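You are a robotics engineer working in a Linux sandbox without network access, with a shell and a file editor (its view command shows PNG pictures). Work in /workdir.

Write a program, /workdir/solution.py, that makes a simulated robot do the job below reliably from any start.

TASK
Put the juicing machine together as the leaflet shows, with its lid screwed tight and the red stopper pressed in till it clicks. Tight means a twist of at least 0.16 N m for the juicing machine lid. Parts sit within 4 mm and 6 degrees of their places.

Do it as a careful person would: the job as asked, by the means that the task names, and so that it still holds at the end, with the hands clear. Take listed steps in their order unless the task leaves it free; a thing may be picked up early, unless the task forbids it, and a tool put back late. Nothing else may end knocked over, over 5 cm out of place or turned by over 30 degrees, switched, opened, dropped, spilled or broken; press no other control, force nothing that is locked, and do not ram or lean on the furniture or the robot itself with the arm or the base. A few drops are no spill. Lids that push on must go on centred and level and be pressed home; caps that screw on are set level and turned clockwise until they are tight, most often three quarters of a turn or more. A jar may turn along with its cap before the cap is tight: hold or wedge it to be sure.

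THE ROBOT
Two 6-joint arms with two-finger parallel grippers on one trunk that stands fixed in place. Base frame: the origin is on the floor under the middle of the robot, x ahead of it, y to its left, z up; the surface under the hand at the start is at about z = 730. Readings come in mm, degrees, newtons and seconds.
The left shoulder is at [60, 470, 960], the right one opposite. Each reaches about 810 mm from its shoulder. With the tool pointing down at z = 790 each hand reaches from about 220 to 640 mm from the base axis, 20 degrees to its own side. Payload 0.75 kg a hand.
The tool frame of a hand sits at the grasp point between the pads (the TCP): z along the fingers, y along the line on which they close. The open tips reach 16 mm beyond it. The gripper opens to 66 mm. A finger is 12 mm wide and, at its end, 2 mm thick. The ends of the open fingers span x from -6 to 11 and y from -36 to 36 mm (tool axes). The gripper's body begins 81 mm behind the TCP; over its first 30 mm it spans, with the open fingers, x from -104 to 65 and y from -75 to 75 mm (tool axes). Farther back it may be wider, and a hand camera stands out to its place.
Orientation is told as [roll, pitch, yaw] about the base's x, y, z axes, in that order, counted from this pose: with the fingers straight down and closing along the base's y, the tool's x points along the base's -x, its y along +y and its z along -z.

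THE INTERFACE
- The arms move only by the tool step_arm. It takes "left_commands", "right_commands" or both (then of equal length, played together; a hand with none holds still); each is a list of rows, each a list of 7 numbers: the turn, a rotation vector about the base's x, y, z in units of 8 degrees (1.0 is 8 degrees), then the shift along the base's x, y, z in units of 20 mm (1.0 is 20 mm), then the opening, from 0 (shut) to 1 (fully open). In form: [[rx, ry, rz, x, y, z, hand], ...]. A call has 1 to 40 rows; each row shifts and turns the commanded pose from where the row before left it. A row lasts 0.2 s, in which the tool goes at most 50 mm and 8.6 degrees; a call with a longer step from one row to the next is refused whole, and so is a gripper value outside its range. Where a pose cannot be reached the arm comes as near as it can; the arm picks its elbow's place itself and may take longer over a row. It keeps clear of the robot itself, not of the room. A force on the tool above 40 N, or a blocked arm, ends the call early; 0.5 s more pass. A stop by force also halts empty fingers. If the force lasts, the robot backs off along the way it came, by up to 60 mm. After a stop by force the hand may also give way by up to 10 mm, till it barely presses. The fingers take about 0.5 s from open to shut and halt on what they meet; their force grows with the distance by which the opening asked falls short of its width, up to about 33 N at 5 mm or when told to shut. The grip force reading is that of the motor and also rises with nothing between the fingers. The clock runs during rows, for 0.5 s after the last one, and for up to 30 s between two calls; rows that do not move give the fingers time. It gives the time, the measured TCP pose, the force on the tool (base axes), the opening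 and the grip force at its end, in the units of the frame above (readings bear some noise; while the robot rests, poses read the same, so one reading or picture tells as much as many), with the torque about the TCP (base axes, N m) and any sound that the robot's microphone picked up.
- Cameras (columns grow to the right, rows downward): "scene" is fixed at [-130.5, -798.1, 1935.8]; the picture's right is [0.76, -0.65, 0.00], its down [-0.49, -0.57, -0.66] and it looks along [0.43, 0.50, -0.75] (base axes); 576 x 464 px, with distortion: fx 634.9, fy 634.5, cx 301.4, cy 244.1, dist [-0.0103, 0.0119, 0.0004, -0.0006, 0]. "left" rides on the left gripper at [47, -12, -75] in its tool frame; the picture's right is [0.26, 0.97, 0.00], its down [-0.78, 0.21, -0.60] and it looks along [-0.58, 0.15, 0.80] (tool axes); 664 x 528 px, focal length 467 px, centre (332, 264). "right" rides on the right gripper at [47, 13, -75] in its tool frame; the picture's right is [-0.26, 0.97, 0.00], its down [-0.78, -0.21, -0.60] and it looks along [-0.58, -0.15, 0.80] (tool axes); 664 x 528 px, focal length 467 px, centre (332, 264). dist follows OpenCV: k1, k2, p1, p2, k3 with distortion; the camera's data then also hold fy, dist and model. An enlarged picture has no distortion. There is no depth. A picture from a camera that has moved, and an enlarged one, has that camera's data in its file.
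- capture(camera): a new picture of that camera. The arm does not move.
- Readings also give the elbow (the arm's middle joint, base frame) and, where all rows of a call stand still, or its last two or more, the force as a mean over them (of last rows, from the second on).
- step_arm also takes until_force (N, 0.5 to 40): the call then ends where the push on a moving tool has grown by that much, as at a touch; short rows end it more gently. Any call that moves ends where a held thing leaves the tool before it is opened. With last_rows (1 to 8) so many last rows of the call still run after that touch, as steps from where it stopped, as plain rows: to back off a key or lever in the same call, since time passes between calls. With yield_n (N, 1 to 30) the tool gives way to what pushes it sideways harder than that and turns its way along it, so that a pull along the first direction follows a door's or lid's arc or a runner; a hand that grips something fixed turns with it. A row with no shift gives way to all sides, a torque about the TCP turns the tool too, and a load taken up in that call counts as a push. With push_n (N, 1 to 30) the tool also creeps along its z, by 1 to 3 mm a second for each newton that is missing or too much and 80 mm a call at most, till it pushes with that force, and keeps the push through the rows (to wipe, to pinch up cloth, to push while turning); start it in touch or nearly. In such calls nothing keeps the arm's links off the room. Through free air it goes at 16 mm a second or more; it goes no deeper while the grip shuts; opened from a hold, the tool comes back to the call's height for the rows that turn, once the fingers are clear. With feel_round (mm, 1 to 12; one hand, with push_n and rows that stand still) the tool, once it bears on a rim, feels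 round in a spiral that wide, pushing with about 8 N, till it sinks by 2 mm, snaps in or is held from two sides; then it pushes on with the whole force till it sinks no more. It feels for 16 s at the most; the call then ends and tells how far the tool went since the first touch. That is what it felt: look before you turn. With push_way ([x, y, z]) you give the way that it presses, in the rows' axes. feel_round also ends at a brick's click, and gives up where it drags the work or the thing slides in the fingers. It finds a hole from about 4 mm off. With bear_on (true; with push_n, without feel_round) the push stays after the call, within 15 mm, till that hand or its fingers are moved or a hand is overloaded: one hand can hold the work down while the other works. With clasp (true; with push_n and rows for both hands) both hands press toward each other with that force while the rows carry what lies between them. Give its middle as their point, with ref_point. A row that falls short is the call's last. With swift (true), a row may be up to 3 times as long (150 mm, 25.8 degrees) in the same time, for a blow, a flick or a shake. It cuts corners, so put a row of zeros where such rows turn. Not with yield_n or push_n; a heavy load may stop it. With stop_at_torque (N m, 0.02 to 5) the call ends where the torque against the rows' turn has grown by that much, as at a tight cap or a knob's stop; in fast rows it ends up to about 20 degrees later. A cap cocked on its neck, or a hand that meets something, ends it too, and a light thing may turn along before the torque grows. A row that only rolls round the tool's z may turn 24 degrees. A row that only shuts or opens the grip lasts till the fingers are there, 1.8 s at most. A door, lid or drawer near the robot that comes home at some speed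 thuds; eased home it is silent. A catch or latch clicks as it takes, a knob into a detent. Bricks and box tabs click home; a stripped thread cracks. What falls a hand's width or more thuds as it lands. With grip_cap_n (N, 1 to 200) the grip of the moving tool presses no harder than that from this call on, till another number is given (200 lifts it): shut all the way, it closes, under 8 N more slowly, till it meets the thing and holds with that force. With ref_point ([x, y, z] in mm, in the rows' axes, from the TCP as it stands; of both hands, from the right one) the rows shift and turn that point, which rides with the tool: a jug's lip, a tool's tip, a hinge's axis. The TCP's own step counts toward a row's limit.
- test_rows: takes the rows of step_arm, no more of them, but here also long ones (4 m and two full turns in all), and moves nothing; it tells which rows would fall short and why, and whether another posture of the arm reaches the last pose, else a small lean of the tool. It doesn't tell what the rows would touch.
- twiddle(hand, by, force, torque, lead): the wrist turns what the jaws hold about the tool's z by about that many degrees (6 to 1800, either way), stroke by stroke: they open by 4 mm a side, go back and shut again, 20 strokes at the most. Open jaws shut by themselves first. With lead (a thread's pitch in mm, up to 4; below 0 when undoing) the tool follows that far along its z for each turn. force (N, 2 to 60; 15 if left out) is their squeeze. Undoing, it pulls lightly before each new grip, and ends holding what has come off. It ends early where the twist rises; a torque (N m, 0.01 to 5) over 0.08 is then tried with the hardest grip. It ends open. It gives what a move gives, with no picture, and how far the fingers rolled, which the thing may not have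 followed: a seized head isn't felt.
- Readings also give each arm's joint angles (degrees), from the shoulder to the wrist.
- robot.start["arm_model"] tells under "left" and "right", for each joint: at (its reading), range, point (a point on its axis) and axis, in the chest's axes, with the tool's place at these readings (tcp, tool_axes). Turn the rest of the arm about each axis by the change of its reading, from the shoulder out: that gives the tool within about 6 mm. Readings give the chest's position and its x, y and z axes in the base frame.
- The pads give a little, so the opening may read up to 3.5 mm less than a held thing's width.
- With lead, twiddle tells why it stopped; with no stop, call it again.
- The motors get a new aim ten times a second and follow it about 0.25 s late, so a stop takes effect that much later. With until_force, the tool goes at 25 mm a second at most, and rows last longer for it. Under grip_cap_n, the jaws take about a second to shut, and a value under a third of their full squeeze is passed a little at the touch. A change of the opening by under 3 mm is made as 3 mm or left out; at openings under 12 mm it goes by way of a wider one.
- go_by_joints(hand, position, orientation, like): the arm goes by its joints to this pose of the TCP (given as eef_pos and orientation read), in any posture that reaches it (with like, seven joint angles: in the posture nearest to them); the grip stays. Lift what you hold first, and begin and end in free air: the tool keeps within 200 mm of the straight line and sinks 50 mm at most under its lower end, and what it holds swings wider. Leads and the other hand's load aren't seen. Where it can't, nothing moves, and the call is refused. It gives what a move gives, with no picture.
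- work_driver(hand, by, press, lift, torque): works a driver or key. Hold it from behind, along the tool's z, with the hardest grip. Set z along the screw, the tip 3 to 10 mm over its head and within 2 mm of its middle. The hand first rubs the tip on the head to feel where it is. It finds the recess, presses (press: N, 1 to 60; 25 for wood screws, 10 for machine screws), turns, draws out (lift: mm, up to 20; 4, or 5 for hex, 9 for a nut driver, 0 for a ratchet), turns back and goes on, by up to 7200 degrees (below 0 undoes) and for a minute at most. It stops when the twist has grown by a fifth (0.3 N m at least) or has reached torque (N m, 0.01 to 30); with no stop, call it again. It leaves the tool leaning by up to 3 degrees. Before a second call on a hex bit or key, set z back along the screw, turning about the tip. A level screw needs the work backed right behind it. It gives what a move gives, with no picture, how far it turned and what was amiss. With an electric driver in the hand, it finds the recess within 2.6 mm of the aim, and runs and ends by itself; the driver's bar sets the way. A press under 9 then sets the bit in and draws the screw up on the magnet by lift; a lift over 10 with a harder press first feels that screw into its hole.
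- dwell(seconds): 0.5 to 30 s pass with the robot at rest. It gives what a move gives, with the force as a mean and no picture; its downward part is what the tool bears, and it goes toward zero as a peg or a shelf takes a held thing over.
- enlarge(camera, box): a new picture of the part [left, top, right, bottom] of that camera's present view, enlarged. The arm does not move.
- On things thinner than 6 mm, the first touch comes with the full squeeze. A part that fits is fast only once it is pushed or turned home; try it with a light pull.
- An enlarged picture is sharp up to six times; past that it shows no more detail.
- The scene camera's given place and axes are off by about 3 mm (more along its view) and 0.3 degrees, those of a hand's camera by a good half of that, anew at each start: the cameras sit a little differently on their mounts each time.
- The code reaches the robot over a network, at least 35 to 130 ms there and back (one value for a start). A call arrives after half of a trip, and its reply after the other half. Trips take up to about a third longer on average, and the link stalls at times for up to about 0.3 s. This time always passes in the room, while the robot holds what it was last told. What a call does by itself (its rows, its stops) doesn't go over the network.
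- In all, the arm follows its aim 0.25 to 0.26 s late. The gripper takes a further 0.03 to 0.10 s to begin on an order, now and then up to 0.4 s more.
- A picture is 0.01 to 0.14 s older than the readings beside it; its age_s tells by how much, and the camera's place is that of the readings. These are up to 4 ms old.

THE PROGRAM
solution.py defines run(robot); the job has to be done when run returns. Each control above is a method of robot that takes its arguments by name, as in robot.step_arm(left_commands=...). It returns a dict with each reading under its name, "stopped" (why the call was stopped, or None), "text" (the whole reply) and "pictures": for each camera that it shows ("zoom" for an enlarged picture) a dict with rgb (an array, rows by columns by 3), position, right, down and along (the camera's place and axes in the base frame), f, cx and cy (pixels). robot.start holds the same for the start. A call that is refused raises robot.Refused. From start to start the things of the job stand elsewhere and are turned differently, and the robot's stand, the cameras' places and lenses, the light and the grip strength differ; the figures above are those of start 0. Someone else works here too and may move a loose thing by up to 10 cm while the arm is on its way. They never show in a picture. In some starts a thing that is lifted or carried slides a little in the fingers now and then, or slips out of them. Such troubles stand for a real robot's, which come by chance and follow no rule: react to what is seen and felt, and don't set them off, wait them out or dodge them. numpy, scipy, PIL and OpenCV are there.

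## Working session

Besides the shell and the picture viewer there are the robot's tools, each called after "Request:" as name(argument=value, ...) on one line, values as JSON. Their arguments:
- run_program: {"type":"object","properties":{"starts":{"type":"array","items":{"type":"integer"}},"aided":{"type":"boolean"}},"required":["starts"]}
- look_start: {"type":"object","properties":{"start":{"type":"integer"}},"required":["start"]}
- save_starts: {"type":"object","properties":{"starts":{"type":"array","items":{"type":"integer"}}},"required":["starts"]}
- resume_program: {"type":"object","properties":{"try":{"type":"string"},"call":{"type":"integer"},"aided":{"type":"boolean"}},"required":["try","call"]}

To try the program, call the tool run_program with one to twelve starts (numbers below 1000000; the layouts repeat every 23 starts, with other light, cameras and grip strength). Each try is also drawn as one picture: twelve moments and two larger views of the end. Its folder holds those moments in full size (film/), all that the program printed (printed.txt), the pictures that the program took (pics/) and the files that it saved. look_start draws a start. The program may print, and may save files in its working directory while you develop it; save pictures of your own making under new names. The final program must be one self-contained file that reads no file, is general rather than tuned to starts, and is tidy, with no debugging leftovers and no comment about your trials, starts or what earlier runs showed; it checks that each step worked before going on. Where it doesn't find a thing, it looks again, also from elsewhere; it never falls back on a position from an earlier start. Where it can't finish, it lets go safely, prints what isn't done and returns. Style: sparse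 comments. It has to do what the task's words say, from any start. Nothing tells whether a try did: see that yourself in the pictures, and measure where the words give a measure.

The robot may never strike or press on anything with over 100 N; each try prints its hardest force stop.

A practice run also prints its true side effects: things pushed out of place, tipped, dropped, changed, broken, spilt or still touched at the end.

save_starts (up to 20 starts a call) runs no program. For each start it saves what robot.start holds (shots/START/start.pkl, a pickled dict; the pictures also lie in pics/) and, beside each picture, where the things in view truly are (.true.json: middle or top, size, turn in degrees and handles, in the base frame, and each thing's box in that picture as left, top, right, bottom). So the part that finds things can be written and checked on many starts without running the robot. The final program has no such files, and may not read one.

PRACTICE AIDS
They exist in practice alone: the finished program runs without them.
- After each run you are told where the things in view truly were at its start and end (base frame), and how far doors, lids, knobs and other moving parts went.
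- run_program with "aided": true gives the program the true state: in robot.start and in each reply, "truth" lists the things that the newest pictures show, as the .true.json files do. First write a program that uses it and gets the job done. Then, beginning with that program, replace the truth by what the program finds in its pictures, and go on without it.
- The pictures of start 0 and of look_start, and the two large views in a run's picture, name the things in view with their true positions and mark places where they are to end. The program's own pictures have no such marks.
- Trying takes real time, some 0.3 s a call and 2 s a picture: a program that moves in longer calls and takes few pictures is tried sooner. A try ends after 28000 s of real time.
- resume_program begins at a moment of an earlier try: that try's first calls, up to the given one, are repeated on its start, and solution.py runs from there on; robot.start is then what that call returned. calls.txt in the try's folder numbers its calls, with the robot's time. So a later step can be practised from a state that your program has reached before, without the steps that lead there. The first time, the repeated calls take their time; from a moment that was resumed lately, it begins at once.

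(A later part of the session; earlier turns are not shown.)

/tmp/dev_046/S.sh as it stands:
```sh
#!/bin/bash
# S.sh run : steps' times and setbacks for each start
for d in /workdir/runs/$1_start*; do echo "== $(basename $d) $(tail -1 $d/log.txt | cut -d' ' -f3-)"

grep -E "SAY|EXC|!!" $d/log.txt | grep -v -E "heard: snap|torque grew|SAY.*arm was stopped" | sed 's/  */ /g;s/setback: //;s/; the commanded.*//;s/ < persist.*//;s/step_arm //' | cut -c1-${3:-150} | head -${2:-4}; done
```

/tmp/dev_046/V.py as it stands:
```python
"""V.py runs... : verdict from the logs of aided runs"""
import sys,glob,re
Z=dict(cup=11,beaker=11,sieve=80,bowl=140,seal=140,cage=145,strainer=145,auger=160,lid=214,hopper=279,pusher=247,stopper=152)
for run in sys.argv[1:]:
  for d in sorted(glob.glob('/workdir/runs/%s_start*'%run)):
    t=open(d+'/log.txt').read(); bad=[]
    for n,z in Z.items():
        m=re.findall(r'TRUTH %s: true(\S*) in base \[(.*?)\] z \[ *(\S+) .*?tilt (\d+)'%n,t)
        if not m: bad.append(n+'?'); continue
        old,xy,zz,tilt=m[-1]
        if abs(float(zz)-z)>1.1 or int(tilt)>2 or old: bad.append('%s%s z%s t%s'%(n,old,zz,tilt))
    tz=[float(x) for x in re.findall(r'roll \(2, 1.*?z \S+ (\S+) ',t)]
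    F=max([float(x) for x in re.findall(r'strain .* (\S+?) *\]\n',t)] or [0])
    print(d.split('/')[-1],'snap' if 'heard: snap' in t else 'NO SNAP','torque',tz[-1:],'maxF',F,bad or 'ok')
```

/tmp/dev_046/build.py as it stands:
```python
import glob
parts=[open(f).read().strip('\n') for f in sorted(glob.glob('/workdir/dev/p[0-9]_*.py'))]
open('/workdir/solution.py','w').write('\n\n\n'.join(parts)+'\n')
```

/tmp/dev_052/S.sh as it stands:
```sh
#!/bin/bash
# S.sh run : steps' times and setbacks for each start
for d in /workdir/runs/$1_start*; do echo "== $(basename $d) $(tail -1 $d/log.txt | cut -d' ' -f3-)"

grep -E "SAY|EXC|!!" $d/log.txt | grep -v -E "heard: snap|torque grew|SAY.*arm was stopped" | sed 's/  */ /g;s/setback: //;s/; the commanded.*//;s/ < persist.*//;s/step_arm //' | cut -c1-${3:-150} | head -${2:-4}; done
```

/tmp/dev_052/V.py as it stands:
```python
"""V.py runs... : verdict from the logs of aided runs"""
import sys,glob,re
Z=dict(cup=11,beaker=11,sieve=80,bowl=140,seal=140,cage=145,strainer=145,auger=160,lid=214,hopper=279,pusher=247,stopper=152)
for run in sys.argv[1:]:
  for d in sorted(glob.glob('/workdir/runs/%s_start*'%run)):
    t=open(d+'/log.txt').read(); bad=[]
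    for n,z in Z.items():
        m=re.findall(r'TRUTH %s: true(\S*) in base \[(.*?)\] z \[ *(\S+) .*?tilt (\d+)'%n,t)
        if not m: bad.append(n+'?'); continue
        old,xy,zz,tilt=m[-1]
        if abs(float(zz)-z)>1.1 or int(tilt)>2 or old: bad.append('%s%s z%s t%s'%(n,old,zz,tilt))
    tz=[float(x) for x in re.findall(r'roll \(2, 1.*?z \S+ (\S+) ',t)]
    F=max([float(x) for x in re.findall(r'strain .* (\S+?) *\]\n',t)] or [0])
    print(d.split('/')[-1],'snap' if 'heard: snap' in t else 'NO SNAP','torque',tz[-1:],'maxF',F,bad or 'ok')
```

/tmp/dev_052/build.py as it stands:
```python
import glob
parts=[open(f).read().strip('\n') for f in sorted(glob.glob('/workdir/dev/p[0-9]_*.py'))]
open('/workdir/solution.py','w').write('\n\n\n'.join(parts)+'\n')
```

Request:
run_program(starts=[106,111,112,113,114,115,116,117,118,119], aided=true)

```text
start 106: the program ran to its end; ended at 185 s after 146 calls; force stops 0; side effects: none; picture: runs/052_start106/film.png
truly, at the start (base frame, mm): juicing machine base middle [522.0, 4.0, 823.0], turned -94.0 degrees; pulp cup middle [419.0, -436.0, 782.0], turned 9.0 degrees; juice beaker middle [470.0, -215.0, 782.0], turned -90.0 degrees; froth sieve middle [385.0, -315.0, 750.0], turned -90.0 degrees; juicing bowl middle [569.0, 381.0, 777.0], turned -90.0 degrees; shaft seal middle [266.0, -210.0, 740.0], turned -93.0 degrees; wiper cage middle [595.0, -240.0, 766.0], turned -90.0 degrees; strainer basket middle [552.0, -430.0, 772.0], turned -90.0 degrees; juicing auger middle [473.0, 225.0, 775.0], turned -90.0 degrees; feed hopper middle [598.0, 225.0, 757.0], turned -90.0 degrees; food pusher middle [378.0, 263.0, 780.0], turned 124.0 degrees; juicing machine lid middle [403.0, 388.0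, 775.0], turned -90.0 degrees; spout stopper middle [340.0, -393.0, 746.0], turned -49.0 degrees; juicing machine fittings tray middle [495.0, -315.0, 734.0], turned -90.0 degrees; juicing machine parts tray middle [495.0, 315.0, 734.0], turned -90.0 degrees
truly, at the end (base frame, mm): juicing machine base middle [331.0, -32.0, 823.0], turned -101.0 degrees; pulp cup middle [282.0, 52.0, 789.0], turned -39.0 degrees; juice beaker middle [504.0, -189.0, 785.0], turned -89.0 degrees; froth sieve middle [385.0, -315.0, 750.0], turned -90.0 degrees; juicing bowl middle [569.0, 381.0, 777.0], turned -90.0 degrees; wiper cage middle [597.0, -241.0, 766.0], turned -89.0 degrees; strainer basket middle [552.0, -430.0, 772.0], turned -90.0 degrees; juicing auger middle [473.0, 225.0, 775.0], turned -90.0 degrees; feed hopper middle [598.0, 225.0, 757.0], turned -90.0 degrees; food pusher middle [378.0, 263.0, 780.0], turned 124.0 degrees; juicing machine lid middle [403.0, 388.0, 775.0], turned -90.0 degrees; spout stopper middle [340.0, -393.0, 746.0], turned 37.0 degrees; juicing machine fittings tray middle [495.0, -315.0, 734.0], turned -90.0 degrees
error OpenCV(4.12.0) /io/opencv/modules/imgproc/src/imgwarp.cpp:1703: error: (-215:Assertion failed) !_map1.empty() in function 'remap'

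start 111: the program ran to its end; ended at 503 s after 487 calls; force stops 0; side effects: none; picture: runs/052_start111/film.png
truly, at the start (base frame, mm): juicing machine base middle [451.0, 10.0, 823.0], turned -90.0 degrees; pulp cup middle [484.0, -429.0, 782.0], turned -89.0 degrees; juice beaker middle [479.0, -229.0, 782.0], turned -89.0 degrees; froth sieve middle [396.0, -331.0, 750.0], turned -89.0 degrees; juicing bowl middle [569.0, 380.0, 777.0], turned -90.0 degrees; shaft seal middle [264.0, -312.0, 740.0], turned -36.0 degrees; wiper cage middle [605.0, -251.0, 766.0], turned -89.0 degrees; strainer basket middle [608.0, -401.0, 772.0], turned -89.0 degrees; juicing auger middle [424.0, 253.0, 775.0], turned -101.0 degrees; feed hopper middle [598.0, 225.0, 757.0], turned -90.0 degrees; food pusher middle [247.0, 243.0, 775.0], turned 29.0 degrees; juicing machine lid middle [403.0, 388.0, 775.0], turned -90.0 degrees; spout stopper middle [373.0, -411.0, 746.0], turned -173.0 degrees; juicing machine parts tray middle [495.0, 315.0, 734.0], turned -90.0 degrees
truly, at the end (base frame, mm): juicing machine base middle [337.0, -39.0, 823.0], turned -93.0 degrees; juice beaker middle [268.0, -105.0, 788.0], turned 117.0 degrees; froth sieve middle [270.0, -105.0, 825.0], turned -18.0 degrees; juicing bowl middle [357.0, -41.0, 912.0], turned -92.0 degrees; shaft seal middle [377.0, -39.0, 911.0], turned 55.0 degrees; wiper cage middle [605.0, -251.0, 766.0], turned -89.0 degrees; strainer basket middle [608.0, -401.0, 772.0], turned -89.0 degrees; juicing auger middle [424.0, 253.0, 775.0], turned -101.0 degrees; feed hopper middle [598.0, 225.0, 757.0], turned -90.0 degrees; food pusher middle [247.0, 243.0, 775.0], turned 29.0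 degrees; juicing machine lid middle [403.0, 388.0, 775.0], turned -90.0 degrees; spout stopper middle [373.0, -410.0, 746.0], turned 97.0 degrees; juicing machine parts tray middle [495.0, 315.0, 734.0], turned -90.0 degrees; juicing machine fittings tray middle [506.0, -328.0, 734.0], turned -89.0 degrees
gave up ['seal', 'cage', 'strainer', 'auger', 'lid', 'hopper', 'pusher', 'stopper']

start 112: the program ran to its end; ended at 986 s after 868 calls; force stops 0; side effects: none; picture: runs/052_start112/film.png
truly, at the start (base frame, mm): juicing machine base middle [450.0, -9.0, 823.0], turned -89.0 degrees; pulp cup middle [477.0, -439.0, 782.0], turned -88.0 degrees; juice beaker middle [470.0, -239.0, 782.0], turned -88.0 degrees; froth sieve middle [389.0, -342.0, 750.0], turned -88.0 degrees; juicing bowl middle [564.0, 376.0, 777.0], turned -88.0 degrees; shaft seal middle [264.0, -459.0, 740.0], turned 168.0 degrees; wiper cage middle [596.0, -260.0, 766.0], turned -88.0 degrees; strainer basket middle [601.0, -410.0, 772.0], turned -88.0 degrees; juicing auger middle [473.0, 218.0, 775.0], turned -88.0 degrees; feed hopper middle [598.0, 222.0, 757.0], turned -88.0 degrees; food pusher middle [389.0, 216.0, 780.0], turned 0.0 degrees; juicing machine lid middle [398.0, 379.0, 775.0], turned -88.0 degrees; spout stopper middle [360.0, -481.0, 746.0], turned -96.0 degrees; juicing machine fittings tray middle [499.0, -338.0, 734.0], turned -88.0 degrees; juicing machine parts tray middle [492.0, 309.0, 734.0], turned -88.0 degrees
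truly, at the end (base frame, mm): juicing machine base middle [328.0, -46.0, 823.0], turned -93.0 degrees; pulp cup middle [269.0, 31.0, 789.0], turned 83.0 degrees; juice beaker middle [260.0, -113.0, 788.0], turned 34.0 degrees; froth sieve middle [261.0, -113.0, 825.0], turned -59.0 degrees; juicing bowl middle [349.0, -46.0, 912.0], turned -96.0 degrees; feed hopper middle [368.0, -49.0, 1031.0], turned 149.0 degrees; food pusher middle [368.0, -49.0, 1022.0], turned -122.0 degrees; juicing machine lid middle [368.0, -48.0, 985.0], turned -124.0 degrees; spout stopper middle [271.0, -101.0, 898.0], turned 123.0 degrees; juicing machine parts tray middle [492.0, 309.0, 734.0], turned -88.0 degrees; juicing machine fittings tray middle [499.0, -338.0, 734.0], turned -88.0 degrees

start 113: the program ran to its end; ended at 856 s after 791 calls; force stops 0; side effects: none; picture: runs/052_start113/film.png
truly, at the start (base frame, mm): juicing machine base middle [493.0, 0.0, 823.0], turned -93.0 degrees; pulp cup middle [490.0, -418.0, 782.0], turned -89.0 degrees; juice beaker middle [486.0, -218.0, 782.0], turned -89.0 degrees; froth sieve middle [262.0, -196.0, 745.0], turned -132.0 degrees; juicing bowl middle [569.0, 380.0, 777.0], turned -90.0 degrees; shaft seal middle [484.0, -305.0, 744.0], turned 76.0 degrees; wiper cage middle [612.0, -241.0, 766.0], turned -89.0 degrees; strainer basket middle [640.0, -410.0, 772.0], turned -164.0 degrees; juicing auger middle [473.0, 225.0, 775.0], turned -90.0 degrees; feed hopper middle [598.0, 225.0, 757.0], turned -90.0 degrees; food pusher middle [370.0, 245.0, 780.0], turned -90.0 degrees; juicing machine lid middle [403.0, 388.0, 775.0], turned -90.0 degrees; spout stopper middle [415.0, -441.0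, 746.0], turned -31.0 degrees; juicing machine fittings tray middle [513.0, -318.0, 734.0], turned -89.0 degrees; juicing machine parts tray middle [495.0, 315.0, 734.0], turned -90.0 degrees
truly, at the end (base frame, mm): juicing machine base middle [325.0, -38.0, 823.0], turned -93.0 degrees; pulp cup middle [264.0, 37.0, 789.0], turned -158.0 degrees; juice beaker middle [256.0, -105.0, 788.0], turned -161.0 degrees; froth sieve middle [256.0, -105.0, 825.0], turned 8.0 degrees; juicing bowl middle [346.0, -38.0, 912.0], turned -96.0 degrees; feed hopper middle [364.0, -40.0, 1031.0], turned -141.0 degrees; food pusher middle [364.0, -40.0, 1022.0], turned 7.0 degrees; juicing machine lid middle [364.0, -41.0, 985.0], turned -6.0 degrees; spout stopper middle [268.0, -94.0, 898.0], turned -65.0 degrees; juicing machine parts tray middle [495.0, 315.0, 734.0], turned -90.0 degrees

start 114: the program ran to its end; ended at 943 s after 859 calls; force stops 0; side effects: none; picture: runs/052_start114/film.png
truly, at the start (base frame, mm): juicing machine base middle [557.0, -46.0, 823.0], turned -87.0 degrees; pulp cup middle [509.0, -425.0, 782.0], turned -141.0 degrees; juice beaker middle [520.0, -265.0, 782.0], turned -90.0 degrees; froth sieve middle [253.0, -323.0, 745.0], turned 101.0 degrees; juicing bowl middle [619.0, 331.0, 777.0], turned -90.0 degrees; shaft seal middle [426.0, -293.0, 744.0], turned -39.0 degrees; wiper cage middle [645.0, -290.0, 766.0], turned -90.0 degrees; strainer basket middle [645.0, -440.0, 772.0], turned -90.0 degrees; juicing auger middle [523.0, 175.0, 775.0], turned -90.0 degrees; feed hopper middle [648.0, 175.0, 757.0], turned -90.0 degrees; food pusher middle [431.0, 195.0, 780.0], turned 89.0 degrees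; juicing machine lid middle [453.0, 338.0, 775.0], turned -90.0 degrees; spout stopper middle [286.0, -441.0, 741.0], turned -172.0 degrees; juicing machine fittings tray middle [545.0, -365.0, 734.0], turned -90.0 degrees
truly, at the end (base frame, mm): juicing machine base middle [330.0, -42.0, 823.0], turned -95.0 degrees; pulp cup middle [272.0, 37.0, 789.0], turned 54.0 degrees; juice beaker middle [261.0, -107.0, 788.0], turned 88.0 degrees; froth sieve middle [261.0, -106.0, 825.0], turned -59.0 degrees; juicing bowl middle [351.0, -42.0, 912.0], turned -97.0 degrees; feed hopper middle [369.0, -45.0, 1031.0], turned -142.0 degrees; food pusher middle [369.0, -45.0, 1022.0], turned -172.0 degrees; juicing machine lid middle [369.0, -45.0, 985.0], turned -112.0 degrees; spout stopper middle [272.0, -96.0, 898.0], turned 173.0 degrees; juicing machine parts tray middle [545.0, 265.0, 734.0], turned -90.0 degrees

start 115: the program ran to its end; ended at 927 s after 877 calls; force stops 0; side effects: none; picture: runs/052_start115/film.png
truly, at the start (base frame, mm): juicing machine base middle [484.0, -5.0, 823.0], turned -84.0 degrees; pulp cup middle [399.0, -449.0, 782.0], turned 63.0 degrees; juice beaker middle [476.0, -228.0, 782.0], turned -90.0 degrees; froth sieve middle [392.0, -329.0, 750.0], turned -90.0 degrees; juicing bowl middle [564.0, 390.0, 777.0], turned -87.0 degrees; shaft seal middle [484.0, -332.0, 744.0], turned -49.0 degrees; wiper cage middle [601.0, -253.0, 766.0], turned -90.0 degrees; strainer basket middle [602.0, -403.0, 772.0], turned -90.0 degrees; juicing auger middle [477.0, 229.0, 775.0], turned -87.0 degrees; feed hopper middle [602.0, 236.0, 757.0], turned -87.0 degrees; food pusher middle [359.0, 240.0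, 780.0], turned 98.0 degrees; juicing machine lid middle [398.0, 388.0, 775.0], turned -87.0 degrees; spout stopper middle [255.0, -331.0, 741.0], turned -58.0 degrees; juicing machine parts tray middle [494.0, 320.0, 734.0], turned -87.0 degrees; juicing machine fittings tray middle [502.0, -328.0, 734.0], turned -90.0 degrees
truly, at the end (base frame, mm): juicing machine base middle [331.0, -38.0, 823.0], turned -92.0 degrees; pulp cup middle [269.0, 37.0, 789.0], turned 37.0 degrees; juice beaker middle [263.0, -106.0, 788.0], turned 159.0 degrees; froth sieve middle [264.0, -105.0, 825.0], turned -69.0 degrees; juicing bowl middle [351.0, -38.0, 912.0], turned -95.0 degrees; feed hopper middle [371.0, -40.0, 1031.0], turned -118.0 degrees; food pusher middle [371.0, -40.0, 1022.0], turned 173.0 degrees; juicing machine lid middle [370.0, -40.0, 985.0], turned 58.0 degrees; spout stopper middle [274.0, -94.0, 898.0], turned -97.0 degrees; juicing machine parts tray middle [494.0, 320.0, 734.0], turned -87.0 degrees; juicing machine fittings tray middle [502.0, -328.0, 734.0], turned -90.0 degrees

start 116: the program ran to its end; ended at 1008 s after 961 calls; force stops 0; side effects: none; picture: runs/052_start116/film.png
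truly, at the start (base frame, mm): juicing machine base middle [575.0, 52.0, 823.0], turned -84.0 degrees; pulp cup middle [532.0, -383.0, 782.0], turned -91.0 degrees; juice beaker middle [534.0, -183.0, 782.0], turned -91.0 degrees; froth sieve middle [448.0, -282.0, 750.0], turned -91.0 degrees; juicing bowl middle [614.0, 450.0, 777.0], turned -87.0 degrees; shaft seal middle [267.0, -129.0, 740.0], turned 99.0 degrees; wiper cage middle [659.0, -209.0, 766.0], turned -91.0 degrees; strainer basket middle [652.0, -373.0, 772.0], turned -3.0 degrees; juicing auger middle [526.0, 290.0, 775.0], turned -87.0 degrees; feed hopper middle [651.0, 296.0, 757.0], turned -87.0 degrees; food pusher middle [422.0, 304.0, 780.0], turned -87.0 degrees; juicing machine lid middle [448.0, 449.0, 775.0], turned -87.0 degrees; spout stopper middle [371.0, -379.0, 744.0], turned 179.0 degrees
truly, at the end (base frame, mm): juicing machine base middle [331.0, 39.0, 823.0], turned -85.0 degrees; pulp cup middle [261.0, 107.0, 789.0], turned -49.0 degrees; juice beaker middle [273.0, -36.0, 788.0], turned -173.0 degrees; froth sieve middle [274.0, -36.0, 825.0], turned 41.0 degrees; juicing bowl middle [352.0, 42.0, 912.0], turned -88.0 degrees; feed hopper middle [370.0, 42.0, 1031.0], turned -141.0 degrees; food pusher middle [370.0, 42.0, 1022.0], turned 112.0 degrees; juicing machine lid middle [371.0, 42.0, 985.0], turned 141.0 degrees; spout stopper middle [283.0, -24.0, 898.0], turned -90.0 degrees

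start 117: the program ran to its end; ended at 1105 s after 1058 calls; force stops 0; side effects: none; picture: runs/052_start117/film.png
truly, at the start (base frame, mm): juicing machine base middle [553.0, 98.0, 823.0], turned -92.0 degrees; pulp cup middle [538.0, -353.0, 782.0], turned -82.0 degrees; juice beaker middle [511.0, -155.0, 782.0], turned -82.0 degrees; froth sieve middle [440.0, -265.0, 750.0], turned -82.0 degrees; juicing bowl middle [607.0, 502.0, 777.0], turned -92.0 degrees; shaft seal middle [297.0, -203.0, 740.0], turned -174.0 degrees; wiper cage middle [638.0, -163.0, 766.0], turned -82.0 degrees; strainer basket middle [689.0, -335.0, 772.0], turned -69.0 degrees; juicing auger middle [505.0, 350.0, 775.0], turned -92.0 degrees; feed hopper middle [630.0, 346.0, 757.0], turned -92.0 degrees; food pusher middle [403.0, 374.0, 780.0], turned -92.0 degrees; juicing machine lid middle [441.0, 516.0, 775.0], turned -92.0 degrees; spout stopper middle [293.0, -292.0, 741.0], turned 140.0 degrees; juicing machine fittings tray middle [549.0, -250.0, 734.0], turned -82.0 degrees
truly, at the end (base frame, mm): juicing machine base middle [331.0, 46.0, 823.0], turned -97.0 degrees; pulp cup middle [275.0, 123.0, 789.0], turned 151.0 degrees; juice beaker middle [258.0, -17.0, 788.0], turned -158.0 degrees; froth sieve middle [259.0, -17.0, 825.0], turned -82.0 degrees; juicing bowl middle [351.0, 45.0, 912.0], turned -99.0 degrees; feed hopper middle [370.0, 42.0, 1031.0], turned -158.0 degrees; food pusher middle [370.0, 42.0, 1022.0], turned -8.0 degrees; juicing machine lid middle [370.0, 41.0, 985.0], turned 153.0 degrees; spout stopper middle [271.0, -7.0, 898.0], turned -174.0 degrees; juicing machine parts tray middle [531.0, 440.0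, 734.0], turned -92.0 degrees

start 118: the program ran to its end; ended at 961 s after 819 calls; force stops 0; side effects: none; picture: runs/052_start118/film.png
truly, at the start (base frame, mm): juicing machine base middle [529.0, -61.0, 823.0], turned -88.0 degrees; pulp cup middle [470.0, -465.0, 782.0], turned -90.0 degrees; juice beaker middle [470.0, -265.0, 782.0], turned -90.0 degrees; froth sieve middle [385.0, -365.0, 750.0], turned -90.0 degrees; juicing bowl middle [562.0, 375.0, 777.0], turned -86.0 degrees; shaft seal middle [252.0, -454.0, 740.0], turned -86.0 degrees; wiper cage middle [595.0, -290.0, 766.0], turned -90.0 degrees; strainer basket middle [618.0, -467.0, 772.0], turned 34.0 degrees; juicing auger middle [477.0, 213.0, 775.0], turned -86.0 degrees; feed hopper middle [602.0, 222.0, 757.0], turned -86.0 degrees; food pusher middle [373.0, 226.0, 780.0], turned -86.0 degrees; juicing machine lid middle [396.0, 371.0, 775.0], turned -86.0 degrees; spout stopper middle [269.0, -250.0, 741.0], turned -76.0 degrees; juicing machine fittings tray middle [495.0, -365.0, 734.0], turned -90.0 degrees; juicing machine parts tray middle [493.0, 304.0, 734.0], turned -86.0 degrees
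truly, at the end (base frame, mm): juicing machine base middle [331.0, -39.0, 823.0], turned -93.0 degrees; pulp cup middle [270.0, 38.0, 789.0], turned 133.0 degrees; juice beaker middle [262.0, -106.0, 788.0], turned 112.0 degrees; froth sieve middle [262.0, -104.0, 825.0], turned 89.0 degrees; juicing bowl middle [352.0, -39.0, 912.0], turned -96.0 degrees; feed hopper middle [370.0, -42.0, 1031.0], turned 145.0 degrees; food pusher middle [370.0, -42.0, 1022.0], turned -153.0 degrees; juicing machine lid middle [370.0, -42.0, 985.0], turned 70.0 degrees; spout stopper middle [274.0, -94.0, 898.0], turned -102.0 degrees; juicing machine parts tray middle [493.0, 304.0, 734.0], turned -86.0 degrees

start 119: the program ran to its end; ended at 929 s after 837 calls; force stops 0; side effects: none; picture: runs/052_start119/film.png
truly, at the start (base frame, mm): juicing machine base middle [500.0, 47.0, 823.0], turned -85.0 degrees; pulp cup middle [523.0, -427.0, 782.0], turned -90.0 degrees; juice beaker middle [522.0, -227.0, 782.0], turned -90.0 degrees; froth sieve middle [437.0, -327.0, 750.0], turned -90.0 degrees; juicing bowl middle [613.0, 438.0, 777.0], turned -89.0 degrees; shaft seal middle [260.0, -98.0, 740.0], turned -55.0 degrees; wiper cage middle [647.0, -251.0, 766.0], turned -90.0 degrees; strainer basket middle [647.0, -401.0, 772.0], turned -90.0 degrees; juicing auger middle [520.0, 280.0, 775.0], turned -89.0 degrees; feed hopper middle [645.0, 283.0, 757.0], turned -89.0 degrees; food pusher middle [391.0, 307.0, 780.0], turned -123.0 degrees; juicing machine lid middle [446.0, 441.0, 775.0], turned -89.0 degrees; spout stopper middle [512.0, -313.0, 746.0], turned -86.0 degrees; juicing machine fittings tray middle [547.0, -327.0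, 734.0], turned -90.0 degrees
truly, at the end (base frame, mm): juicing machine base middle [337.0, -38.0, 823.0], turned -94.0 degrees; pulp cup middle [277.0, 37.0, 789.0], turned -148.0 degrees; juice beaker middle [267.0, -105.0, 788.0], turned -132.0 degrees; froth sieve middle [268.0, -104.0, 825.0], turned -78.0 degrees; juicing bowl middle [358.0, -38.0, 912.0], turned -96.0 degrees; feed hopper middle [377.0, -41.0, 1031.0], turned 144.0 degrees; food pusher middle [376.0, -41.0, 1022.0], turned -100.0 degrees; juicing machine lid middle [377.0, -41.0, 985.0], turned 54.0 degrees; spout stopper middle [280.0, -93.0, 898.0], turned -169.0 degrees
```

```bash
cd /workdir; python3 dev/build.py; bash dev/S.sh 052 8; python3 dev/V.py 052; echo; tail -22 runs/052_start106/log.txt | cut -c1-260
```

```text
== 052_start106 #146 cpu 37 mem 339
 174 #139 !! stopped in row 5 (right hand): the held thing left the tool
 184 #146 EXC error OpenCV(4.12.0) /io/opencv/modules/imgproc/src/imgwarp.cpp:1703: error: (-215:Assertion failed) !_map1.empty() in function 'remap'
== 052_start111 #487 cpu 69 mem 347
 372 #348 !! stopped in row 2 (right hand): the held thing left the tool
 378 #357 !! stopped in row 2 (right hand): the held thing left the tool
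 406 #378 !! stopped in row 6 (right hand): the held thing left the tool
 430 #401 !! stopped in row 6 (right hand): the held thing left the tool
 453 #428 !! stopped in row 6 (right hand): the held thing left the tool
 472 #451 !! stopped in row 6 (right hand): the held thing left the tool
 492 #476 !! stopped in row 6 (right hand): the held thing left the tool
 492 #476 EXC gave up gave up after 6 attempts ['seal', 'cage', 'strainer', 'auger', 'lid', 'hopper', 'pusher', 'stopper']
== 052_start112 #868 cpu 88 mem 340
 486 #424 SAY the strainer is not where it was approach:280 < pick:291 < bring:646 < install:700 < next_part:762 < attempt:751
== 052_start113 #791 cpu 85 mem 339
 46 #25 SAY the sieve is not where it was approach:280 < pick:291 < move:580 < make_room:563 < place_base:554 < install:696 < next_part:762 < attempt:
== 052_start114 #859 cpu 92 mem 345
 46 #24 SAY the base is not where it was approach:280 < pull_base:599 < place_base:555 < install:696 < next_part:762 < attempt:751
== 052_start115 #877 cpu 90 mem 338
== 052_start116 cpu 95 mem 354
 84 #52 SAY the seal is not where it was approach:280 < pick:291 < move:580 < make_room:563 < place_base:554 < install:696 < next_part:762 < attempt:7
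== 052_start117 cpu 111 mem 334
== 052_start118 #819 cpu 88 mem 347
 750 #642 SAY the hopper is not where it was approach:280 < pick:291 < bring:646 < install:700 < next_part:762 < attempt:751
== 052_start119 #837 cpu 90 mem 335
052_start106 NO SNAP torque [] maxF 0 ['beaker?', 'sieve?', 'bowl?', 'seal?', 'cage?', 'strainer?', 'auger?', 'lid?', 'hopper?', 'pusher?', 'stopper?']
052_start111 NO SNAP torque [] maxF 0 ['seal?', 'cage?', 'strainer?', 'auger?', 'lid?', 'hopper?', 'pusher?', 'stopper?']
052_start112 snap torque [0.62] maxF 28.5 ['auger z158. t1']
052_start113 snap torque [0.46] maxF 23.1 ok
052_start114 snap torque [0.39] maxF 27.8 ok
052_start115 snap torque [0.39] maxF 29.3 ok
052_start116 snap torque [0.48] maxF 25.0 ok
052_start117 snap torque [0.56] maxF 25.7 ok
052_start118 snap torque [0.45] maxF 28.2 ok
052_start119 snap torque [0.4] maxF 28.4 ok

 162 #129     look right beake:68 sieve:44 cage:63 strai:71 right:38
 162 #130     look scene base:44 beake:70 sieve:75 cage:57 strai:75 right:47
 162 #130   free beaker 0.70 in base [ 132.4 -153.2] z 5.1 | true in base [ 133.9 -153.1] z [  5. 100.] tilt 0 yaw 11
 168 #134    reach right [-0.1 -0.  -1.2] [ 0.3 -1.   0.2]
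 169 #135    jaws 0 -> 2.5 32.8
 171 #137     look right sieve:41 cage:63 beake:80
 171 #138     look scene base:48 beake:66 sieve:73 cage:49 strai:73 right:46
 171 #138   held beaker 0.80 in base [ 131.1 -148.7] z 34.1 F [ 0.4  0.  -3.5] | true in base [ 132.9 -148.2] z [ 34. 130.] tilt 1 yaw 6
 171 #138  LOWER right
 174 #139    !! step_arm stopped in row 5 (right hand): the held thing left the tool; the commanded pose is now the measured one []
 174 #139 SAY setback: the right arm was stopped in row 5 (right hand): the held thing left the tool; the commanded pose is now the measured one check:237 < travel:232 < lower:348 < bring:647 < install:700 < next_part:762 < attempt:751
 175 #140  DROPPED right
 175 #140  RELEASE right
 176 #141    jaws 24 -> 24.0 0.0
 178 #142 INSTALL beaker
 178 #142  INSPECT right beaker
 180 #143    jaws 66.0 -> 66.0 0.1
 184 #145     look right base:40 sieve:72 cage:24 strai:69 left:44 right:35 beake?0
 184 #146 EXC error OpenCV(4.12.0) /io/opencv/modules/imgproc/src/imgwarp.cpp:1703: error: (-215:Assertion failed) !_map1.empty() in function 'remap'
 crossings:46 < settle:157 < fit:251 < trial:179 < <lambda>:188 < refind:188 < spot:202 < inspect:213 < bring:632 < install:700 < next_part:762 < attempt:751 < <genexpr>:758 < persist:758 < assemble:773
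 184 #146 CHECKPOINT end
 184 #146 cpu 37 mem 339
```

```bash
cd /workdir; n=$(grep -n "^.*INSTALL seal" runs/052_start111/log.txt | head -1 | cut -d: -f1); sed -n "$n,\$p" runs/052_start111/log.txt | grep -v "look " | sed 's/  */ /g' | cut -c1-190 | head -100
```

```text
 318 #298 INSTALL seal
 318 #298 INSPECT right seal
 322 #300 refind seal True [ 262.5 -311.2 730. ] tilt 0 | true [264.0, -312.0, 740.0] 0
 322 #300 choose seal cost 10.6 z at pick [-0. -0. -1.] put [-0. -0. -1.] [375. -41. 897.]
 322 #300 WATCH left seal
 324 #301 jaws 66.0 -> 65.9 0.0
 328 #303 PICK right seal
 328 #303 APPROACH right seal
 331 #306 free seal 0.84 in base [ -94.7 -276.7] z -0.9 | true in base [ -96.1 -276.4] z [ 0. 19.] tilt 0 yaw 57
 332 #307 jaws 52 -> 51.7 0.1
 334 #308 reach right [-0.8 -0.5 -1. ] [-0.1 -0.1 -0.5]
 334 #310 free seal 0.79 in base [ -94.6 -276.7] z -0.9 | true in base [ -96.1 -276.4] z [ 0. 19.] tilt 0 yaw 57
 336 #311 reach right [-0.1 -0.1 0.6] [-0.5 -0.1 -0.2]
 338 #312 jaws 0 -> 34.9 5.0
 340 #315 held seal 0.58 in base [ -93.1 -279.2] z 29.1 F [-0.7 -0.6 -4.3] | true in base [ -95. -278.4] z [30. 49.] tilt 1 yaw 57
 340 #315 LOWER right
 346 #319 held seal 0.65 in base [ -6.8 -13.5] z 242.4 off 15.1 z 102.4 tilt 1.7 F [-3.4 -4.6 -1.8] | true in base [ -3.8 -13.3] z [242. 263.] tilt 3 yaw 156
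 349 #321 reach right [-0.8 0.1 -0. ] [-0.1 -0.1 0. ]
 352 #323 reach right [ 1. 0.3 -0.9] [-0.1 -0.5 -0.3]
 352 #326 held seal 0.60 in base [-0.6 -0.6] z 194.1 off 0.8 z 54.1 tilt 0.5 F [-0.3 0.2 -2.7] | true in base [ 1.6 -1. ] z [194. 214.] tilt 1 yaw 158
 357 #330 reach right [1.2 0.5 1.7] [-0. 0.2 0. ]
 358 #331 nudge right z 213.3 [-0.1 -0.2 -1.8] [-0.2 0.5 0.1] [3.6 4.7 1.5]
 359 #332 nudge right z 209.0 [ 0.5 0.6 -0.5] [-0.1 0.5 0.1] [4.3 5.3 0.4]
 360 #333 nudge right z 208.6 [-0.3 -0.7 -3.1] [-0.4 0.7 0.1] [4.1 4.6 0.3]
 361 #334 nudge right z 207.2 [ 1.4 -2.3 -4.7] [-0.9 0.3 -0.4] [2.1 4. 0.8]
 362 #338 held seal 0.53 in base [-0.6 2.7] z 181.9 off 2.9 z 41.8 tilt 0.9 F [-2. -3.6 -1.5] | true in base [1.4 3. ] z [181. 202.] tilt 2 yaw 158
 367 #341 reach right [ 0.5 -1.1 0.3] [-0.4 -0. -0.1]
 367 #344 held seal 0.26 in base [0.2 1.5] z 163.2 off 1.6 z 23.2 tilt 0.3 F [1.6 3.6 3.7] | true in base [2.5 0.1] z [161. 190.] tilt 12 yaw 161
 369 #345 reach right [0.1 0.1 0.5] [ 0.2 -0. 0.3]
 370 #346 nudge right z 183.7 [ 0.1 1. -1.3] [ 0.3 -0. 0.3] [1.2 2. 4.6]
 370 #347 nudge right z 181.4 [ 0.3 1.3 -2. ] [ 0.3 -0. 0.3] [-0.4 1.4 5.8]
 372 #348 !! step_arm stopped in row 2 (right hand): the held thing left the tool; the commanded pose is now the measured one []
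 372 #348 nudge right z 173.2 [0. 3.5 3.2] [ 0.4 -0.2 0.3] [0.7 2.2 0.5]
 373 #352 held seal 0.00 in base [ 0.7 -4. ] z 147.3 off 4.1 z 7.3 tilt 0.5 F [1.3 2. 2.5] | true in base [2.5 0.1] z [161. 189.] tilt 11 yaw 161
 373 #355 held seal 0.39 in base [1.8 4.7] z 160.3 off 3.8 z 20.3 tilt 8.0 F [1.3 2. 2.5] | true in base [2.5 0.1] z [161. 189.] tilt 11 yaw 161
 378 #357 !! step_arm stopped in row 2 (right hand): the held thing left the tool; the commanded pose is now the measured one []
 378 #357 SAY setback: the right arm was stopped in row 2 (right hand): the held thing left the tool; the commanded pose is now the measured one check:237 < reach:219 < lower:359 < bring:647
 379 #358 DROPPED right
 379 #358 RELEASE right
 380 #359 jaws 52 -> 49.8 0.0
 382 #360 LOCATE seal
 382 #363 free seal 0.00 in base [ 0.2 -3.4] z 140.0 off 3.5 z -0.0 tilt 0.7 | true in base [1.6 0. ] z [161. 191.] tilt 14 yaw 152
 382 #366 free seal 0.72 in base [-0.6 0.9] z 165.5 off 1.5 z 25.5 tilt 12.7 | true in base [1.6 0. ] z [161. 191.] tilt 14 yaw 152
 382 #366 INSTALL seal
 382 #366 choose seal cost 27.7 z at pick [-0.01 -0.08 -1. ] put [ 0.13 -0.05 -0.99] [374. -40. 897.]
 382 #366 MOVE seal right
 382 #366 choose seal cost 2.8 z at pick [-0.03 0.06 -1. ]
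 389 #367 PICK right seal
 389 #367 APPROACH right seal
 396 #370 free seal 0.89 in base [-0.8 0.2] z 166.4 off 2.2 z 26.4 tilt 13.2 | true in base [1.6 0. ] z [161. 191.] tilt 14 yaw 152
 397 #371 jaws 52 -> 52.3 0.0
 400 #373 reach right [0.1 1.2 2.1] [ 0.8 -0.6 -0.3]
 400 #375 free seal 0.82 in base [-0.7 0.1] z 166.4 off 2.2 z 26.4 tilt 13.3 | true in base [1.6 0. ] z [161. 191.] tilt 14 yaw 152
 402 #376 reach right [0.4 0.8 1.5] [-0.1 0. -0. ]
 404 #377 jaws 0 -> 37.6 4.7
 406 #378 !! step_arm stopped in row 6 (right hand): the held thing left the tool; the commanded pose is now the measured one []
 406 #378 SAY setback: the right arm was stopped in row 6 (right hand): the held thing left the tool; the commanded pose is now the measured one check:237 < pick:297 < move:580 < bring:638 <
 407 #379 DROPPED right
 407 #379 RELEASE right
 408 #380 jaws 52 -> 51.7 0.1
 410 #381 LOCATE seal
 410 #384 free seal 0.00 in base [0.6 0.7] z 140.0 off 1.5 z 0.0 tilt 13.4 | true in base [2.5 0.1] z [161. 194.] tilt 19 yaw 153
 410 #387 free seal 0.20 in base [1.8 6.7] z 190.1 off 5.2 z 50.1 tilt 12.2 | true in base [2.5 0.1] z [161. 194.] tilt 19 yaw 153
 410 #390 free seal 0.45 in base [-0.4 1.6] z 168.9 off 1.6 z 28.9 tilt 15.2 | true in base [2.5 0.1] z [161. 194.] tilt 19 yaw 153
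 410 #390 INSTALL seal
 410 #390 choose seal cost inf z at pick [0.78 0.27 0.56] put [-0.05 -0.7 0.71] [376. -34. 878.]
 410 #390 MOVE seal right
 410 #390 choose seal cost 2.9 z at pick [-0.04 0.03 -1. ]
 414 #391 PICK right seal
 414 #391 APPROACH right seal
 421 #394 free seal 0.56 in base [-0.1 0.9] z 168.3 off 1.9 z 28.3 tilt 16.8 | true in base [2.5 0.1] z [161. 194.] tilt 19 yaw 153
 422 #395 jaws 52 -> 51.7 0.0
 424 #396 reach right [-1.2 -0.3 -0.6] [-0.4 -0. 0.2]
 424 #398 free seal 0.63 in base [-0.1 0.8] z 168.2 off 2.1 z 28.2 tilt 17.6 | true in base [2.5 0.1] z [161. 194.] tilt 19 yaw 153
 426 #399 reach right [ 0.6 0.7 -0.5] [-0.1 -0. 0.2]
 428 #400 jaws 0 -> 36.8 3.6
 430 #401 !! step_arm stopped in row 6 (right hand): the held thing left the tool; the commanded pose is now the measured one []
 430 #401 SAY setback: the right arm was stopped in row 6 (right hand): the held thing left the tool; the commanded pose is now the measured one check:237 < pick:297 < move:580 < bring:638 <
 431 #402 DROPPED right
 431 #402 RELEASE right
 433 #403 jaws 52 -> 52.1 0.1
 435 #404 LOCATE seal
 435 #407 free seal 0.00 in base [-0.6 0.5] z 140.0 off 2.7 z 0.0 tilt 17.6 | true in base [2.5 1.1] z [161. 196.] tilt 23 yaw 148
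 435 #410 free seal 0.00 in base [-0.7 0.3] z 201.4 off 2.9 z 61.4 tilt 17.6 | true in base [2.5 1.1] z [161. 196.] tilt 23 yaw 148
 435 #413 free seal 0.71 in base [0.1 1. ] z 169.4 off 2.6 z 29.4 tilt 22.9 | true in base [2.5 1.1] z [161. 196.] tilt 23 yaw 148
 435 #413 INSTALL seal
 435 #413 choose seal cost inf z at pick [0.78 0.37 0.5 ] put [-0.05 -0.7 0.71] [376. -34. 878.]
 435 #413 MOVE seal right
 435 #413 choose seal cost 2.2 z at pick [ 0. 0.05 -1. ]
 439 #414 PICK right seal
 439 #414 APPROACH right seal
 440 #417 free seal 0.84 in base [0.1 1.1] z 169.4 off 2.6 z 29.4 tilt 23.0 | true in base [2.5 1.1] z [161. 196.] tilt 23 yaw 148
 441 #418 jaws 52 -> 52.1 0.1
 443 #419 reach right [-0.4 1.2 1.5] [ 0. 0.1 -0. ]
 443 #421 free seal 0.76 in base [0.1 1.1] z 169.4 off 2.6 z 29.4 tilt 22.9 | true in base [2.5 1.1] z [161. 196.] tilt 23 yaw 148
 449 #426 reach right [ 0.3 -1.8 -0. ] [-0.6 0.3 0.1]
 452 #427 jaws 0 -> 36.5 4.0
 453 #428 !! step_arm stopped in row 6 (right hand): the held thing left the tool; the commanded pose is now the measured one []
 453 #428 SAY setback: the right arm was stopped in row 6 (right hand): the held thing left the tool; the commanded pose is now the measured one check:237 < pick:297 < move:580 < bring:638 <
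 454 #429 DROPPED right
```

```bash
cd /workdir; python3 - <<'E'
import glob,re,numpy as np
for d in sorted(glob.glob('runs/04[46]_start*')+glob.glob('runs/052_start*')):
    try: t=open(d+'/log.txt').read()
    except: continue
    m=re.findall(r'held seal (\S+) in base \[ *(\S+) +(\S+) *\] z (\S+) off (\S+) z (\S+) tilt (\S+).*true in base \[ *(\S+) +(\S+) *\] z \[ *(\S+) +\S+ *\] tilt (\d+)',t)
    if not m: continue
    a=np.array(m,float); a=a[a[:,5]<60]
    if not len(a): continue
    f=re.findall(r'TRUTH seal: true in base \[ *(\S+) +(\S+) *\]',t)
    print(d[5:],'n',len(a),'share %.2f'%a[:,0].mean(),'bias',(a[:,1:3]-a[:,7:9]).mean(0).round(1),'final',f[-1:] ,' '.join('%.0f/%.1f/t%.0f'%(r[5],r[4],r[10]) for r in a[:7]))
E
```

```text
044_start23 n 4 share 0.74 bias [-1.8  0.6] final [('1.5', '-1.3')] 52/1.4/t1 24/2.3/t1 22/0.5/t0 15/1.2/t1
044_start25 n 6 share 0.72 bias [-2.3 -0.8] final [('2.6', '0.5')] 55/1.0/t2 43/0.4/t1 56/1.0/t1 26/2.5/t1 26/0.9/t1 12/0.9/t1
044_start26 n 8 share 0.59 bias [-1.9 -0.5] final [('2.1', '-0.1')] 52/2.4/t1 42/2.8/t1 54/1.7/t1 57/1.9/t2 53/2.7/t1 29/3.3/t2 22/2.1/t0
044_start34 n 6 share 0.64 bias [-2.   0.5] final [('1.3', '-0.6')] 52/2.5/t1 47/1.0/t2 53/2.1/t2 41/2.3/t2 25/1.4/t2 11/0.0/t1
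044_start38 n 4 share 0.67 bias [-1.8  0.2] final [('2.1', '0.9')] 52/0.2/t1 24/1.7/t0 22/0.5/t0 9/0.8/t7
044_start41 n 4 share 0.47 bias [-2.2 -0.2] final [('1.1', '-0.3')] 54/1.1/t1 39/2.6/t1 22/1.0/t17 8/2.2/t7
044_start42 n 4 share 0.78 bias [-2.7 -0.7] final [('2.5', '1.4')] 54/0.9/t1 34/0.8/t1 23/0.5/t0 10/0.1/t1
044_start43 n 4 share 0.58 bias [-2.4  1.3] final [('2.7', '-0.5')] 53/1.5/t0 39/1.5/t1 24/1.0/t1 13/0.5/t1
044_start44 n 4 share 0.72 bias [-2.5 -0.2] final [('1.5', '0.')] 53/0.7/t1 24/2.0/t1 23/1.4/t1 14/0.7/t2
044_start45 n 4 share 0.72 bias [-1.8 -0.3] final [('1.8', '-0.2')] 52/1.9/t1 22/1.8/t0 23/1.0/t0 17/1.7/t1
046_start0 n 4 share 0.66 bias [-2.  -0.9] final [('1.7', '0.1')] 51/1.2/t1 24/1.0/t1 25/1.1/t0 14/1.2/t2
046_start103 n 4 share 0.75 bias [-2.1 -0.2] final [('1.7', '0.8')] 52/0.9/t1 27/1.5/t2 24/0.6/t1 15/0.9/t1
046_start104 n 6 share 0.66 bias [-2.7 -0.6] final [('2.5', '0.8')] 51/1.3/t1 51/1.7/t3 54/0.5/t2 22/2.1/t1 22/0.9/t1 14/0.2/t1
046_start105 n 4 share 0.69 bias [-2.4  0.7] final [('2.5', '0.1')] 52/1.5/t1 30/0.8/t1 21/1.3/t0 12/1.1/t2
046_start106 n 6 share 0.69 bias [-3.3  1. ] final [('1.8', '-0.5')] 52/2.4/t1 34/2.7/t1 23/0.8/t1 20/0.2/t1 22/1.2/t1 13/0.4/t1
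046_start107 n 4 share 0.79 bias [-2.8 -0. ] final [('2.5', '0.1')] 53/0.9/t1 25/0.9/t1 26/0.9/t1 14/0.7/t3
046_start108 n 4 share 0.60 bias [-2.2 -0.1] final [('2.5', '-0.3')] 52/2.0/t1 22/1.2/t0 22/1.0/t0 11/0.8/t8
046_start109 n 4 share 0.65 bias [-2.4  0.2] final [('2.7', '-0.5')] 53/0.7/t1 23/0.4/t1 24/0.4/t1 13/1.7/t5
046_start110 n 4 share 0.63 bias [-1.8  0. ] final [('1.6', '0.3')] 54/0.5/t3 23/1.6/t1 23/0.7/t1 11/1.0/t6
046_start38 n 4 share 0.71 bias [-2.  -0.6] final [('2.5', '0.1')] 52/0.4/t1 24/2.4/t1 22/0.9/t1 13/1.1/t3
052_start111 n 5 share 0.36 bias [-1.8  0.4] final [] 54/0.8/t1 42/2.9/t2 23/1.6/t12 7/4.1/t11 20/3.8/t11
052_start112 n 4 share 0.69 bias [-1.6 -0.2] final [('2.5', '0.1')] 53/1.3/t1 22/2.6/t1 21/1.7/t0 17/2.8/t1
052_start113 n 2 share 0.68 bias [-1.9  0.1] final [('1.6', '-1.')] 55/0.9/t2 14/1.0/t1
052_start114 n 6 share 0.73 bias [-2.  -0.8] final [('1.5', '1.4')] 54/0.7/t1 25/0.6/t2 25/0.6/t2 22/2.3/t2 22/1.6/t1 10/0.3/t1
052_start115 n 6 share 0.63 bias [-1.8  0.2] final [('1.5', '-0.6')] 52/0.7/t1 49/4.1/t1 55/1.1/t1 23/1.6/t1 25/0.5/t1 12/1.5/t1
052_start116 n 4 share 0.72 bias [-1.9  0.3] final [('2.6', '-0.5')] 54/2.0/t1 34/0.6/t0 24/1.7/t0 14/1.0/t2
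052_start117 n 6 share 0.52 bias [-1.7  0.2] final [('1.8', '-0.2')] 53/1.7/t1 44/2.2/t1 54/1.9/t1 20/0.6/t1 23/2.8/t1 6/1.2/t4
052_start118 n 6 share 0.68 bias [-2.2  0.6] final [('1.6', '-1.')] 52/1.1/t2 22/0.9/t1 22/0.8/t1 18/1.1/t1 24/1.1/t1 17/0.7/t1
052_start119 n 4 share 0.71 bias [-2.2  0.2] final [('2.5', '0.8')] 54/0.6/t2 24/2.4/t0 24/0.8/t1 13/1.3/t7
```

```bash
cd /workdir; python3 - <<'E'
import cv2,numpy as np,glob,os
d='runs/052_start111/'
fs=[f for f in sorted(glob.glob(d+'o03[2-7]*.jpg')) if 324<=int(f[-8:-4])<=366]
print([f[-8:-4] for f in fs])
ims=[cv2.resize(cv2.imread(d+'o%04d.jpg'%n),(498,396)) for n in (337,338,343,344,365,366) if os.path.exists(d+'o%04d.jpg'%n)]
cv2.imwrite('/tmp/m.png',np.vstack([np.hstack(ims[i:i+2]) for i in range(0,len(ims)-1,2)]))
E
```

```text
['0324', '0325', '0326', '0336', '0337', '0338', '0342', '0343', '0344', '0350', '0351', '0352', '0353', '0354', '0355', '0361', '0362', '0363', '0364', '0365', '0366']
```

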